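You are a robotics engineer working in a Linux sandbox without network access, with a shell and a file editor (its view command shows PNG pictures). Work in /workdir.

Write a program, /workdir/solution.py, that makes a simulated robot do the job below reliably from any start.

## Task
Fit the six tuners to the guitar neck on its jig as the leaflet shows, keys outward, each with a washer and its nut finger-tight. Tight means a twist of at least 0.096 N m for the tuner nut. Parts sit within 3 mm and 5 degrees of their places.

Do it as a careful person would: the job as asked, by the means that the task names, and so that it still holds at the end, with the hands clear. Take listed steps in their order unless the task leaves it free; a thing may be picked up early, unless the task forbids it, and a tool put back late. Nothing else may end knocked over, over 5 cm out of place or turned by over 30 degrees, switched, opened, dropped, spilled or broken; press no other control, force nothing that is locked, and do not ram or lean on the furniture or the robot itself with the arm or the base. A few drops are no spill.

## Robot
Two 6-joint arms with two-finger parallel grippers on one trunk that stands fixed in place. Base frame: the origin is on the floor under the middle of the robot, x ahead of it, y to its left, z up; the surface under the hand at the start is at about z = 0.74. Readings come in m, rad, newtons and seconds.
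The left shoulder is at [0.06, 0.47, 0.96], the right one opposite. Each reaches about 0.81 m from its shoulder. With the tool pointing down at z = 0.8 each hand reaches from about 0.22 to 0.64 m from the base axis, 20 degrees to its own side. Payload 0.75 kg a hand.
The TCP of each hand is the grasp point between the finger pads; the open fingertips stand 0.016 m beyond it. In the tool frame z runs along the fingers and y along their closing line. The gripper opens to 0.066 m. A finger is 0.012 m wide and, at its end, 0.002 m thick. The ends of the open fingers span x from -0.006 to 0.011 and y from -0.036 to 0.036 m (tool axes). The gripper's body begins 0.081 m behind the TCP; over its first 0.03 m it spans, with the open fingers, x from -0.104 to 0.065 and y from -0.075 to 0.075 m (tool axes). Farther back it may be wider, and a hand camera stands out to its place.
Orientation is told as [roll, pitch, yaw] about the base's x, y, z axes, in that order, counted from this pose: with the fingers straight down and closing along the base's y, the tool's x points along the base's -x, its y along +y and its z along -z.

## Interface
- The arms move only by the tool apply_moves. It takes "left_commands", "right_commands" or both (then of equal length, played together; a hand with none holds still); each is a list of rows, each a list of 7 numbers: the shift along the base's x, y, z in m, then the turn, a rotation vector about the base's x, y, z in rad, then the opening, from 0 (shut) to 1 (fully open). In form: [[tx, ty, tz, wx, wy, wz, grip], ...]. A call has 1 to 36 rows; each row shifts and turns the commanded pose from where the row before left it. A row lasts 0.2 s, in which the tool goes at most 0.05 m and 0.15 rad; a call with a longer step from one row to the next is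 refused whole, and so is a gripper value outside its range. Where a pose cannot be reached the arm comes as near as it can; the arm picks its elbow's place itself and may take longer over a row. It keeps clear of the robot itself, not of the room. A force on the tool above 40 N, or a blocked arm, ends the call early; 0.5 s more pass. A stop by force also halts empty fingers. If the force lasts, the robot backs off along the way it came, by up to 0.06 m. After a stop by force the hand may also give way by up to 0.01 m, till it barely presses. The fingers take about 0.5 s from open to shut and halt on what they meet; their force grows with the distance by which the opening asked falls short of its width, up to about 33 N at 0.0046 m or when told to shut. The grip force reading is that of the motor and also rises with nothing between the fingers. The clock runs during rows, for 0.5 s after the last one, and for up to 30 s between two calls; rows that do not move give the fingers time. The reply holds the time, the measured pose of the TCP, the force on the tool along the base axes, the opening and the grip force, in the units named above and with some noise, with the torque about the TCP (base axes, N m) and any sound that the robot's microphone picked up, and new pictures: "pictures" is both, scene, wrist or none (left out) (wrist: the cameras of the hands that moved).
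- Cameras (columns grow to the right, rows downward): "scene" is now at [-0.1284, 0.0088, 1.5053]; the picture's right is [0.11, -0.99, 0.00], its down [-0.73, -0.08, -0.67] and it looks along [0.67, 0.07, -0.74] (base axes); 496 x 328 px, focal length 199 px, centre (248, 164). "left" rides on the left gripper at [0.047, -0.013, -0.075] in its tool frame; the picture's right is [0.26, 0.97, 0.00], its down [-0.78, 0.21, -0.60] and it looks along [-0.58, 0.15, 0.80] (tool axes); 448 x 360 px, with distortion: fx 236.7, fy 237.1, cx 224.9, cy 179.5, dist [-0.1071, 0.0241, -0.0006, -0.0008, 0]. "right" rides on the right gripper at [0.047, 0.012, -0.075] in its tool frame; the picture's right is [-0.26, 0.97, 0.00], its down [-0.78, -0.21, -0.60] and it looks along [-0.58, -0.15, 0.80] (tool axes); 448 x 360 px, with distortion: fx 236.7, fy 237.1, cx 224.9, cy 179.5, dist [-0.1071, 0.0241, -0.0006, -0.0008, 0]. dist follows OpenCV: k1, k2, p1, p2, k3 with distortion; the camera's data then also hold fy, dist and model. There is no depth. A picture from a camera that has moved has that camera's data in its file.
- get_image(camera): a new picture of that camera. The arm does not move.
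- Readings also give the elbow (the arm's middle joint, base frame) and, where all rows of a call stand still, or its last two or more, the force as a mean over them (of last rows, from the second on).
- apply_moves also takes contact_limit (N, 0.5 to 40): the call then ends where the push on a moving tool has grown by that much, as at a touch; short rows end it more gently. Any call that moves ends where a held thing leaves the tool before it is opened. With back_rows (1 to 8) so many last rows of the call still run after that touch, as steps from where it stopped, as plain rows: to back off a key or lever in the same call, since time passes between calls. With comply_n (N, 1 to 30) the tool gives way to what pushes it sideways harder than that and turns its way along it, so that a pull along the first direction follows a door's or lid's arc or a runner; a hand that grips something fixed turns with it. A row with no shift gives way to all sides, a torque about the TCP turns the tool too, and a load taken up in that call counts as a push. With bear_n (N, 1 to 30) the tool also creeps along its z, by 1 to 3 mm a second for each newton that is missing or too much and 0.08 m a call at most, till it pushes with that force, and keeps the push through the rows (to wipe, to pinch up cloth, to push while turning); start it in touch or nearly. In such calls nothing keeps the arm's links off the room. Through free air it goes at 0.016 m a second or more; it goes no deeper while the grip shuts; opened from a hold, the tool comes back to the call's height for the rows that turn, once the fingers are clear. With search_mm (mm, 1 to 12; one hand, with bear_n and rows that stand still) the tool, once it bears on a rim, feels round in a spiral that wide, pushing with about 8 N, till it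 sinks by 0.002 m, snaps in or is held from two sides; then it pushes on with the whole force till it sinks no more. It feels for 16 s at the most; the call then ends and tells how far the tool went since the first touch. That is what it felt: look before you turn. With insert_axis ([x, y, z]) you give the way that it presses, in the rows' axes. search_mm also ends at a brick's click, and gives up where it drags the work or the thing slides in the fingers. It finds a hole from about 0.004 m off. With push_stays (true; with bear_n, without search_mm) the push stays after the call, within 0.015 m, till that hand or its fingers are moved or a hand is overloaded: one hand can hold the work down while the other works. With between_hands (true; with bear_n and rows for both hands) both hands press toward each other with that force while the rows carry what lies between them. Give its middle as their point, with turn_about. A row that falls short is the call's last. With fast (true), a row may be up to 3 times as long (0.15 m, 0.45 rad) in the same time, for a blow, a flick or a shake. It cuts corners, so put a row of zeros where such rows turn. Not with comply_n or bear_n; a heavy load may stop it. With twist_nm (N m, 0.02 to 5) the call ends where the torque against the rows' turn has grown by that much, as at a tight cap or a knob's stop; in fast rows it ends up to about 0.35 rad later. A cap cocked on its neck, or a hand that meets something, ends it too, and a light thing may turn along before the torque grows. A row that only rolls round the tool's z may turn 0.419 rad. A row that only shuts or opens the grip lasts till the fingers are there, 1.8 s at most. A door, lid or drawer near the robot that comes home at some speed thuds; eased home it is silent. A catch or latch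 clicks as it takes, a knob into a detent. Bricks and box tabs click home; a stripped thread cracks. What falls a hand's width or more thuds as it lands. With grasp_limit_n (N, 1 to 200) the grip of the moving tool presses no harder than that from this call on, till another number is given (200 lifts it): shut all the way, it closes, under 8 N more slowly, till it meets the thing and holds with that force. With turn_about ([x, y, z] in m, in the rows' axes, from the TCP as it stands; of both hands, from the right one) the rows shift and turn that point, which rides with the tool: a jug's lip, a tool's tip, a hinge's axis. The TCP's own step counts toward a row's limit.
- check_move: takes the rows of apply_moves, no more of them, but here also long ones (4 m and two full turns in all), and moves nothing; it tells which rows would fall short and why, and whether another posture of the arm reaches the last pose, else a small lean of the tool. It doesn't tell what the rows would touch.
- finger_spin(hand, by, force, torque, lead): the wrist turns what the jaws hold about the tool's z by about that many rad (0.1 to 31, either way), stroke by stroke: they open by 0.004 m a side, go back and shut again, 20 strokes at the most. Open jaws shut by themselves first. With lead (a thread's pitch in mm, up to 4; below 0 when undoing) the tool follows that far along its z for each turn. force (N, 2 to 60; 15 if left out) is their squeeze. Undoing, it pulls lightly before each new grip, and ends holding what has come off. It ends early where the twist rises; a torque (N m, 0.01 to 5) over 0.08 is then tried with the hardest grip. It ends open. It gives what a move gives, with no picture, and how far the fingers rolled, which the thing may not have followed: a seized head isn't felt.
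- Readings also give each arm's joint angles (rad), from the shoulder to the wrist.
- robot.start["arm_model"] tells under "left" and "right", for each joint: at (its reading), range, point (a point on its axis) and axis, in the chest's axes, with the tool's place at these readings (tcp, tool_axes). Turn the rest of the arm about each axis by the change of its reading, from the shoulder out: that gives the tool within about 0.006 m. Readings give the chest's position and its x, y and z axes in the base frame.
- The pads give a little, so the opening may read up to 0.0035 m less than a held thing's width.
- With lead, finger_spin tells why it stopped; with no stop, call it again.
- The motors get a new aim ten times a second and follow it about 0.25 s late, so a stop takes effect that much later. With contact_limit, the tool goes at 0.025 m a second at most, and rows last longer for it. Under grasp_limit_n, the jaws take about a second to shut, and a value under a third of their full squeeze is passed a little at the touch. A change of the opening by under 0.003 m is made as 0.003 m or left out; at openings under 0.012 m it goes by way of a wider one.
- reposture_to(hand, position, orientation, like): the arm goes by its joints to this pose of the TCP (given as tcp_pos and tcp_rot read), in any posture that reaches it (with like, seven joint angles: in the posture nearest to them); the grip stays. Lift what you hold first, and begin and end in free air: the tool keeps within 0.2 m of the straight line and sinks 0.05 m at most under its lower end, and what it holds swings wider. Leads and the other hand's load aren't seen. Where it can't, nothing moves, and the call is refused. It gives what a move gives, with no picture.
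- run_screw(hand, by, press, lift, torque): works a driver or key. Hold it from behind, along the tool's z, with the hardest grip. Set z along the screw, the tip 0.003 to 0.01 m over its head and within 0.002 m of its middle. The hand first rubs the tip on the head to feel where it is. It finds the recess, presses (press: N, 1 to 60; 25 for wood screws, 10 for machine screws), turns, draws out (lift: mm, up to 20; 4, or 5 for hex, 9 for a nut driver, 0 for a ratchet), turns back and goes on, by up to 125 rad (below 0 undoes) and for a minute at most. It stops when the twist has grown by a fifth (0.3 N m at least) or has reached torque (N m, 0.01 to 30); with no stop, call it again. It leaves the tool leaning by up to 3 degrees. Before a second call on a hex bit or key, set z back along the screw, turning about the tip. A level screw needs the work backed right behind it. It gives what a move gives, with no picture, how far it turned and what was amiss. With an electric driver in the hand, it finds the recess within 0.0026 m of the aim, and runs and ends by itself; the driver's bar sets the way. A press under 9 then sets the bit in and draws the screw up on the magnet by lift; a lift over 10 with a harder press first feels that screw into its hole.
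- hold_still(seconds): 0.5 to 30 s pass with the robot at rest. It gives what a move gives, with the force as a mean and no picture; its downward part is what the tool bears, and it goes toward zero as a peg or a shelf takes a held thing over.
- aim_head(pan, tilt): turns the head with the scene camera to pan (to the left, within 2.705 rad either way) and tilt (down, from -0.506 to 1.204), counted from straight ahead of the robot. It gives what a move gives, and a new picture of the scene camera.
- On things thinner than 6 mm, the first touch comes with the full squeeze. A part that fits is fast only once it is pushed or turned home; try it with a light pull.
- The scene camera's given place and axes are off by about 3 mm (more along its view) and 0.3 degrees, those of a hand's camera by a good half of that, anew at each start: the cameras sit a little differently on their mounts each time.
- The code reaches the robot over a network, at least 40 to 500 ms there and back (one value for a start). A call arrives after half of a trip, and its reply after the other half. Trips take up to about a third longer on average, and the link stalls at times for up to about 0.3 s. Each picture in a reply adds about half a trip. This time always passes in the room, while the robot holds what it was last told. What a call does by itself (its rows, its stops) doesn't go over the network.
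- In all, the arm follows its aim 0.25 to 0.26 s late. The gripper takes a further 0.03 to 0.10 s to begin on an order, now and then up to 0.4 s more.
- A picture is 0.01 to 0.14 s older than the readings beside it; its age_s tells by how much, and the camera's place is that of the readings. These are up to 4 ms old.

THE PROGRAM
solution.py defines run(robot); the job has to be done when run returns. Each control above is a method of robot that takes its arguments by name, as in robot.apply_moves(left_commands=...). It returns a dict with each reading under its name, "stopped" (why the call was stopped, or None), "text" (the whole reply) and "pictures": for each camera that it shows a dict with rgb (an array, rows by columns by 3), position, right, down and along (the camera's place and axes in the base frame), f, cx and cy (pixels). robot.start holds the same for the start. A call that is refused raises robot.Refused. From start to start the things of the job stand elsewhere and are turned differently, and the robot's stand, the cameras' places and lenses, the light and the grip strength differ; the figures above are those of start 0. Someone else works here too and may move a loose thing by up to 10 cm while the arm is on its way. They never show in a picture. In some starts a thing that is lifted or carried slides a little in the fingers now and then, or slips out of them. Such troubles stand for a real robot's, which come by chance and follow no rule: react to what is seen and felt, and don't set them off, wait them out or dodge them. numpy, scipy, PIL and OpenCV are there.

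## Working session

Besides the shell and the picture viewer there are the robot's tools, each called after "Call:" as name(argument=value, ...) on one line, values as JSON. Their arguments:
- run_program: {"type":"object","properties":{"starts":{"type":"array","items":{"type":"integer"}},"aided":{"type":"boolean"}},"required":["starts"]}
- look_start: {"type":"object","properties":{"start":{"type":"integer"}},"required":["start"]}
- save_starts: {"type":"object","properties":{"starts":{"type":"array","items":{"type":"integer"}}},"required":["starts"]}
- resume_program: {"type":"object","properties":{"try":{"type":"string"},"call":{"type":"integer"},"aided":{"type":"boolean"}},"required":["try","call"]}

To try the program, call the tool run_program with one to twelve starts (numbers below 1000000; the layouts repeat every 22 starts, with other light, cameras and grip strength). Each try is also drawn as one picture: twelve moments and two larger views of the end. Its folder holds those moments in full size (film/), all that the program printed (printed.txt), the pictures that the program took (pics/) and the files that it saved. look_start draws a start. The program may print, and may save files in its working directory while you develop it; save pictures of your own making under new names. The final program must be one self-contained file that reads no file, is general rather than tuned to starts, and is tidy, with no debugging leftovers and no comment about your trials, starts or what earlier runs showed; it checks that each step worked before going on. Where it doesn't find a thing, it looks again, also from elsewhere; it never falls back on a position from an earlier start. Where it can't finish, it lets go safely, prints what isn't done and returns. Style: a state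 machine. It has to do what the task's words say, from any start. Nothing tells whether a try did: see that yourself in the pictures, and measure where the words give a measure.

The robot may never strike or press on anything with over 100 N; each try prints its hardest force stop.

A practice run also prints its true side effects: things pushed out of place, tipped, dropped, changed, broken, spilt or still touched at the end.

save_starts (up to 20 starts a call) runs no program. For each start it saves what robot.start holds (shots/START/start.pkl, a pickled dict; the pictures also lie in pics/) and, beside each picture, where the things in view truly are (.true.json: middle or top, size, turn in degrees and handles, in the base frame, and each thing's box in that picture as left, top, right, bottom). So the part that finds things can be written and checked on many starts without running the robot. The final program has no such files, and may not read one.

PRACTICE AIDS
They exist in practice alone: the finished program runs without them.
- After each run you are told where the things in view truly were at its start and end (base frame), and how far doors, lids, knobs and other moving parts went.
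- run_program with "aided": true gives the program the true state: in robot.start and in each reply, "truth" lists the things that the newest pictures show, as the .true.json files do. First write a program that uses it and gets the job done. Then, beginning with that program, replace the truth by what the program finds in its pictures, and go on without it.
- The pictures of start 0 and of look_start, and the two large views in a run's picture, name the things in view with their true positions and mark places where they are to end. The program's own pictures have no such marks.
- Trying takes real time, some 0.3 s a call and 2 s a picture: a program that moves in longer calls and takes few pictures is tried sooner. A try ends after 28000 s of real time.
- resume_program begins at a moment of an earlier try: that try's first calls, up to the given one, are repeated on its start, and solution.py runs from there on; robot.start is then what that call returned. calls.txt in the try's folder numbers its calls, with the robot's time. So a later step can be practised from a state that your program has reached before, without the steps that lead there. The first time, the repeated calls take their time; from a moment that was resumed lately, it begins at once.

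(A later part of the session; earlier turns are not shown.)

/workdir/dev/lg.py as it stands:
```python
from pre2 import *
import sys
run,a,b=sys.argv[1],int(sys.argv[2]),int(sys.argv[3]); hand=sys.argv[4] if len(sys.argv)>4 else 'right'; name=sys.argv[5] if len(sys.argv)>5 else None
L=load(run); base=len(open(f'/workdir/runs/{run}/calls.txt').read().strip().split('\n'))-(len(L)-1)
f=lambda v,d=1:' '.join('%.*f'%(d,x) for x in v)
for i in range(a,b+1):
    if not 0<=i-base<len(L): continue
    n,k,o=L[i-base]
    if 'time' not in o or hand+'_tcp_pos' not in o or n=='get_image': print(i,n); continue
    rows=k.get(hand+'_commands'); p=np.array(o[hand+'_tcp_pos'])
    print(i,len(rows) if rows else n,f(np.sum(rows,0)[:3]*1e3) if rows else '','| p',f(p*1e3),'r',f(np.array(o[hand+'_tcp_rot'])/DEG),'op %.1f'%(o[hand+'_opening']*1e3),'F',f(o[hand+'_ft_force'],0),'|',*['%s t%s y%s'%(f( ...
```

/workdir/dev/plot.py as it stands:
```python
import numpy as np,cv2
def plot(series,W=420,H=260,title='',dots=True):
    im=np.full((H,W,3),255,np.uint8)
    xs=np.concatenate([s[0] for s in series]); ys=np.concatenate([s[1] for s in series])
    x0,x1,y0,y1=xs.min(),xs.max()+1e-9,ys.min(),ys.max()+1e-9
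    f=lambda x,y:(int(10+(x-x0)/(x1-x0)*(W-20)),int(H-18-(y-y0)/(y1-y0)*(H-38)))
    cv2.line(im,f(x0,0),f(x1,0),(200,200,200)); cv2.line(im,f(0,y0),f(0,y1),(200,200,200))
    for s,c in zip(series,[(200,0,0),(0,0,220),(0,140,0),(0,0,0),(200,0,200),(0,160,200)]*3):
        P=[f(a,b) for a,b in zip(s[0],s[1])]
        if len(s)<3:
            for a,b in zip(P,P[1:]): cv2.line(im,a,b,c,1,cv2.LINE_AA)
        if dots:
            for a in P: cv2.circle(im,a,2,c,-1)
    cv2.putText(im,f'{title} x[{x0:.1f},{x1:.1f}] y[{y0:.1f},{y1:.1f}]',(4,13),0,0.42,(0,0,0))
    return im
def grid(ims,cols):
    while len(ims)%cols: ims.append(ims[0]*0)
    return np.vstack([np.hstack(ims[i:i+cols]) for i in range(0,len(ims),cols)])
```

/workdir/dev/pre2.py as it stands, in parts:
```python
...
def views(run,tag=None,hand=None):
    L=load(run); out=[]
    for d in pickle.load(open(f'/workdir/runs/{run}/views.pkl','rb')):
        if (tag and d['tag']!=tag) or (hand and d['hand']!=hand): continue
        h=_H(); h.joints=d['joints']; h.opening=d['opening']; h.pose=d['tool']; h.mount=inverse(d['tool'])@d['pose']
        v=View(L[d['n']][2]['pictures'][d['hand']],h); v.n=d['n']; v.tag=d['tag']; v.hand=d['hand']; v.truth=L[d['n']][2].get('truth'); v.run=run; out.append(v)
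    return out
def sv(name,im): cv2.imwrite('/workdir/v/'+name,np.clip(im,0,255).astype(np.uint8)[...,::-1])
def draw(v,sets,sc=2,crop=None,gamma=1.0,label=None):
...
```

```bash
cd /workdir/dev; python3 lg.py 060_start91 1137 1144 right nut| cut -c1-140;  python3 lg.py 060_start66 1203 1210 right nut| cut -c1-140; grep -n -B1 "left the tool;" ../runs/060_start90/out.txt | grep -v "\['" | cut -c1-100 | head -30
```

```text
1137 36 3.4 -1.0 -0.5 | p 469.2 -80.3 800.7 r -2.5 1.0 -81.6 op 13.4 F 6 6 0 | 467 -73 788 t1 y-50.0
1138 4 -3.8 1.8 -0.1 | p 466.5 -80.1 800.5 r -2.1 -0.3 -111.5 op 13.4 F 6 4 -0 | 468 -73 788 t1 y-80.0
1139 1 0.0 0.0 0.0 | p 465.7 -77.0 800.7 r -1.9 0.1 -111.5 op 30.4 F 10 9 -3 | 468 -73 788 t1 y-79.0
1140 36 -0.8 3.6 0.1 | p 462.9 -71.6 799.7 r 0.6 -1.4 158.6 op 30.4 F 14 14 -4 | 467 -73 788 t1 y-79.0
1141 4 2.6 -5.0 -0.4 | p 463.5 -75.1 799.4 r -0.6 -1.2 -171.6 op 30.4 F 14 13 -4 | 467 -73 788 t1 y-80.0
1142 1 0.0 0.0 0.0 | p 464.1 -76.2 799.3 r -0.7 -1.2 -171.4 op 20.5 F 13 13 -3 | 467 -73 788 t1 y-80.0
1143 1 0.0 0.0 0.0 | p 464.1 -76.5 801.9 r -0.6 -1.4 -171.4 op 13.8 F -7 -7 -1 | 467 -73 788 t2 y-79.0
1144 1 0.0 0.0 0.0 | p 463.5 -77.3 801.9 r -0.4 -1.6 -171.4 op 29.8 F -7 -7 0 | 467 -73 788 t1 y-79.0
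1203 1 4.4 -5.2 0.4 | p 518.4 -47.9 805.0 r 2.4 -22.4 67.6 op 30.2 F -12 -10 2 | 518 -46 788 t0 y-20.0
1204 1 0.8 -0.7 2.5 | p 519.3 -48.5 806.3 r 2.5 -22.3 67.6 op 30.2 F -12 -9 2 | 518 -46 788 t0 y-20.0
1205 1 0.0 0.0 0.0 | p 521.4 -47.2 808.6 r 2.3 -22.5 67.8 op 19.8 F 1 2 1 | 518 -46 788 t0 y-20.0
1206 1 -5.7 1.6 5.3 | p 516.9 -51.5 800.2 r 2.8 -21.5 67.5 op 19.8 F 11 8 -4 | 518 -46 788 t0 y-20.0 518 -84 783 t0 y159.0
1207 1 1.2 3.3 0.9 | p 517.7 -49.8 805.2 r 2.9 -21.5 67.4 op 19.8 F -6 -5 -1 | 518 -46 788 t0 y-20.0
1208 1 0.0 0.0 0.0 | p 517.6 -48.9 806.2 r 2.7 -21.5 67.6 op 23.8 F -1 -2 -1 | 518 -46 788 t0 y-20.0
1209 1 0.0 0.0 0.0 | p 520.1 -46.7 810.3 r 2.5 -22.2 67.2 op 5.0 F 1 1 -0 | 518 -46 788 t0 y-20.0
1210 1 0.0 0.0 0.0 | p 520.4 -46.2 810.6 r 2.5 -22.4 67.2 op 29.9 F 8 7 0 | 518 -46 788 t0 y-19.0
778-== turn_nut [1642]
779:   [1643] apply_moves stopped: stopped in row 3 (left hand): the held thing left the tool; the c
--
800-== grip_nut [1665]
801:   [1669] apply_moves stopped: stopped in row 1 (left hand): the held thing left the tool; the c
--
814-== turn_nut [1677]
815:   [1678] apply_moves stopped: stopped in row 3 (left hand): the held thing left the tool; the c
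--
845-== turn_nut [1715]
846:   [1716] apply_moves stopped: stopped in row 3 (left hand): the held thing left the tool; the c
--
863-== turn_nut [1733]
864:   [1734] apply_moves stopped: stopped in row 11 (left hand): the held thing left the tool; the 
--
880-== turn_nut [1752]
881:   [1753] apply_moves stopped: stopped in row 3 (left hand): the held thing left the tool; the c
--
1026-== turn_nut [1924]
1027:   [1925] apply_moves stopped: stopped in row 3 (left hand): the held thing left the tool; the 
--
1057-== grip_nut [1956]
1058:   [1960] apply_moves stopped: stopped in row 1 (left hand): the held thing left the tool; the 
--
1071-== turn_nut [1969]
1072:   [1970] apply_moves stopped: stopped in row 27 (left hand): the held thing left the tool; the
--
1109-== grip_nut [2003]
1110:   [2007] apply_moves stopped: stopped in row 1 (left hand): the held thing left the tool; the 
--
```

```bash
cd /workdir/dev; awk '/plan_strokes \[15/{f=1} f' ../runs/060_start90/out.txt | grep -v "^==\|\['\|posts" | cut -c1-150 | head -70
```

```text
(no output)
```

```bash
cd /workdir/dev; sed -n '745,900p' ../runs/060_start90/out.txt | grep -v "^==\|\['\|posts" | sed 's/apply_moves stopped: stopped in//; s/the held thing.*/LEFT/' | cut -c1-130 | head -64
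```

```text
nut 35 0.55 [ 0.   -0.13 33.98] 1 expected 40.2 [([0.468, 0.154, 0.783], 0)]
top 40.19 yaw 398 0 3 [-0.17  0.85  0.25] op 5.1 h 8.35 7.74
nut 30 0.43 [-1.48 -0.73 39.15] 3 expected 40.2 [([0.468, 0.154, 0.783], 0)]
washer 0.34
top 40.19 yaw 401 0 5 [-0.79  0.3  -0.04] op 5.3 h 7.94 8.03
nut 31 0.45 [ 1.87 -0.03 40.77] 0 expected 40.2 [([0.468, 0.154, 0.783], 0)]
washer 0.28
top 40.19 yaw 401 0 4 [2.51 2.3  1.98] op 13.9 h 6.18 6.02
     turned 14 [ 3.52  2.22 -1.64] op 4.4 0.13 [(0.783, -173.0)]  trial  SLIP
nut 26 0.39 [-0.38 -0.17 37.26] 17 expected 40.2 [([0.468, 0.154, 0.783], 0)]
washer 0.31
top 40.15 yaw 404 0 3 [0.44 0.07 0.89] op 5.1 h 7.89 7.07
nut 30 0.45 [-0.28 -0.54 35.17] -5 expected 40.2 [([0.468, 0.154, 0.783], 0)]
washer 0.28
top 40.15 yaw 398 0 4 [-0.19  0.42  1.84] op 13.9 h 6.45 6.11
   [1643]  row 3 (left hand): LEFT
     turned 16 [-0.91 -0.11  0.49] op 4.6 -0.15 [(0.783, -173.0)] RESISTED   SLIP
nut 34 0.59 [-0.07 -0.41 34.75] 15 expected 40.1 [([0.468, 0.154, 0.783], 0)]
top 40.11 yaw 399 0 3 [1.   1.55 0.78] op 5.1 h 7.12 7.13
nut 28 0.44 [-0.17 -0.11 33.64] -2 expected 40.1 [([0.468, 0.154, 0.783], 0)]
washer 0.10
top 40.11 yaw 396 0 4 [-0.32  0.83 -0.43] op 5.1 h 8.29 8.34
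nut 34 0.48 [ 0.32 -0.16 39.01] 1 expected 40.1 [([0.468, 0.154, 0.783], 0)]
washer 0.14
   [1669]  row 1 (left hand): LEFT
!! TROUBLE Lost a part slipped out of the fingers 1669
strokes left lean 0.0 from 190.0 span 249.99999999999997 cost 0.32 0.03
nut 33 0.46 [ 1.96  1.09 40.28] -16 expected 40.1 [([0.468, 0.154, 0.783], 0)]
washer 0.31
top 40.11 yaw 381 0 3 [1.11 0.61 1.62] op 15.0 h 6.51 6.29
   [1678]  row 3 (left hand): LEFT
     turned 15 [-0.98 -0.19  1.1 ] op 4.4 -0.03 [(0.783, -173.0)] RESISTED   SLIP
nut 36 0.55 [-0.24 -0.53 35.78] -24 expected 40.1 [([0.468, 0.154, 0.783], 0)]
top 40.07 yaw 403 0 5 [-0.81  0.57 -0.27] op 5.1 h 8.43 8.14
nut 28 0.41 [ 1.45 -0.29 39.39] -15 expected 40.1 [([0.468, 0.154, 0.783], 0)]
washer 0.38
top 40.07 yaw 387 0 5 [0.41 0.25 0.  ] op 5.1 h 8.04 7.87
nut 30 0.45 [-0.26 -0.64 35.29] -18 expected 40.1 [([0.468, 0.154, 0.783], 0)]
washer 0.10
top 40.07 yaw 431 0 3 [-0.79  0.32  0.25] op 5.1 h 7.47 7.61
nut 33 0.52 [-0.3 -0.3 34.4] 25 expected 40.1 [([0.468, 0.154, 0.783], 0)]
washer 0.10
top 40.07 yaw 395 0 4 [1.23 1.38 2.1 ] op 14.1 h 5.90 5.77
   [1716]  row 3 (left hand): LEFT
     turned 12 [0.92 0.4  0.88] op 4.4 -0.05 [(0.783, -173.0)] RESISTED   SLIP
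nut 29 0.45 [ 0.06 -0.29 33.87] 8 expected 40.0 [([0.468, 0.154, 0.783], 0)]
washer 0.24
top 40.03 yaw 391 0 3 [-0.61  0.25 -0.26] op 5.1 h 7.94 8.09
nut 30 0.42 [ 0.24 -0.36 39.84] 1 expected 40.0 [([0.468, 0.154, 0.783], 0)]
washer 0.24
top 40.03 yaw 392 0 4 [0.89 0.87 1.97] op 14.1 h 6.77 5.86
   [1734]  row 11 (left hand): LEFT
     turned 72 [12.01 -8.31  4.91] op 0.0 -0.13 [(0.783, -173.0)] RESISTED   SLIP
nut 35 0.55 [-0.17 -0.29 34.14] 8 expected 39.8 [([0.468, 0.154, 0.783], 0)]
top 39.83 yaw 387 0 4 [-1.47 -0.79 -0.76] op 5.1 h 8.61 8.39
nut 30 0.46 [-0.19 -0.38 34.39] 5 expected 39.8 [([0.468, 0.154, 0.783], 0)]
washer 0.14
top 39.83 yaw 392 0 4 [0.47 0.96 2.41] op 14.1 h 5.82 5.22
   [1753]  row 3 (left hand): LEFT
     turned 20 [0.84 0.3  0.59] op 4.6 -0.14 [(0.783, -173.0)] RESISTED   SLIP
nut 38 0.59 [-0.21 -0.44 34.76] 24 expected 39.8 [([0.468, 0.154, 0.783], 0)]
top 39.78 yaw 396 0 4 [-0.59  0.5   0.26] op 5.1 h 7.45 7.32
nut 33 0.52 [-0.31 -0.64 35.15] 0 expected 39.8 [([0.468, 0.154, 0.783], 0)]
washer 0.14
```

```bash
cd /workdir/dev; sed -n '718,746p' ../runs/060_start90/out.txt | grep -v "^==\|\['\|posts" | sed 's/apply_moves stopped: stopped in//; s/the held thing.*/LEFT/' | cut -c1-130; python3 - <<'E'
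from pre2 import *
V=[v for v in views('060_start90','check_nut') if 1570<v.n<1680]
ims=[draw(v,[],4,crop=([0.468,0.154,0.785],40)) for v in V[:8]]
sv('a.png',np.vstack([np.hstack(ims[:4]),np.hstack(ims[4:8])]))
E
```

```text
nut 27 0.4 [-0.28 -0.33 35.55] 27 expected 40.2 [([0.468, 0.154, 0.783], 0)]
washer 0.28
top 40.20 yaw 390 0 3 [0.85 0.49 0.71] op 5.1 h 7.28 7.29
nut 32 0.48 [ 0.12  0.07 39.  ] 7 expected 40.2 [([0.468, 0.154, 0.783], 0)]
washer 0.10
top 40.20 yaw 397 0 4 [-0.34  0.46  0.07] op 5.3 h 8.33 7.93
nut 30 0.43 [ 1.87 -0.04 40.87] 2 expected 40.2 [([0.468, 0.154, 0.783], 0)]
washer 0.34
top 40.20 yaw 400 0 5 [0.8  0.62 2.57] op 13.6 h 6.36 5.43
   [1597]  row 3 (left hand): the torque grew by the amount asked; the commanded pose is now the measured one
     turned 3 [0.69 0.62 0.85] op 13.2 -0.27 [(0.783, -174.0)] RESISTED trial TW 
nut 35 0.55 [ 0.   -0.13 33.98] 1 expected 40.2 [([0.468, 0.154, 0.783], 0)]
```

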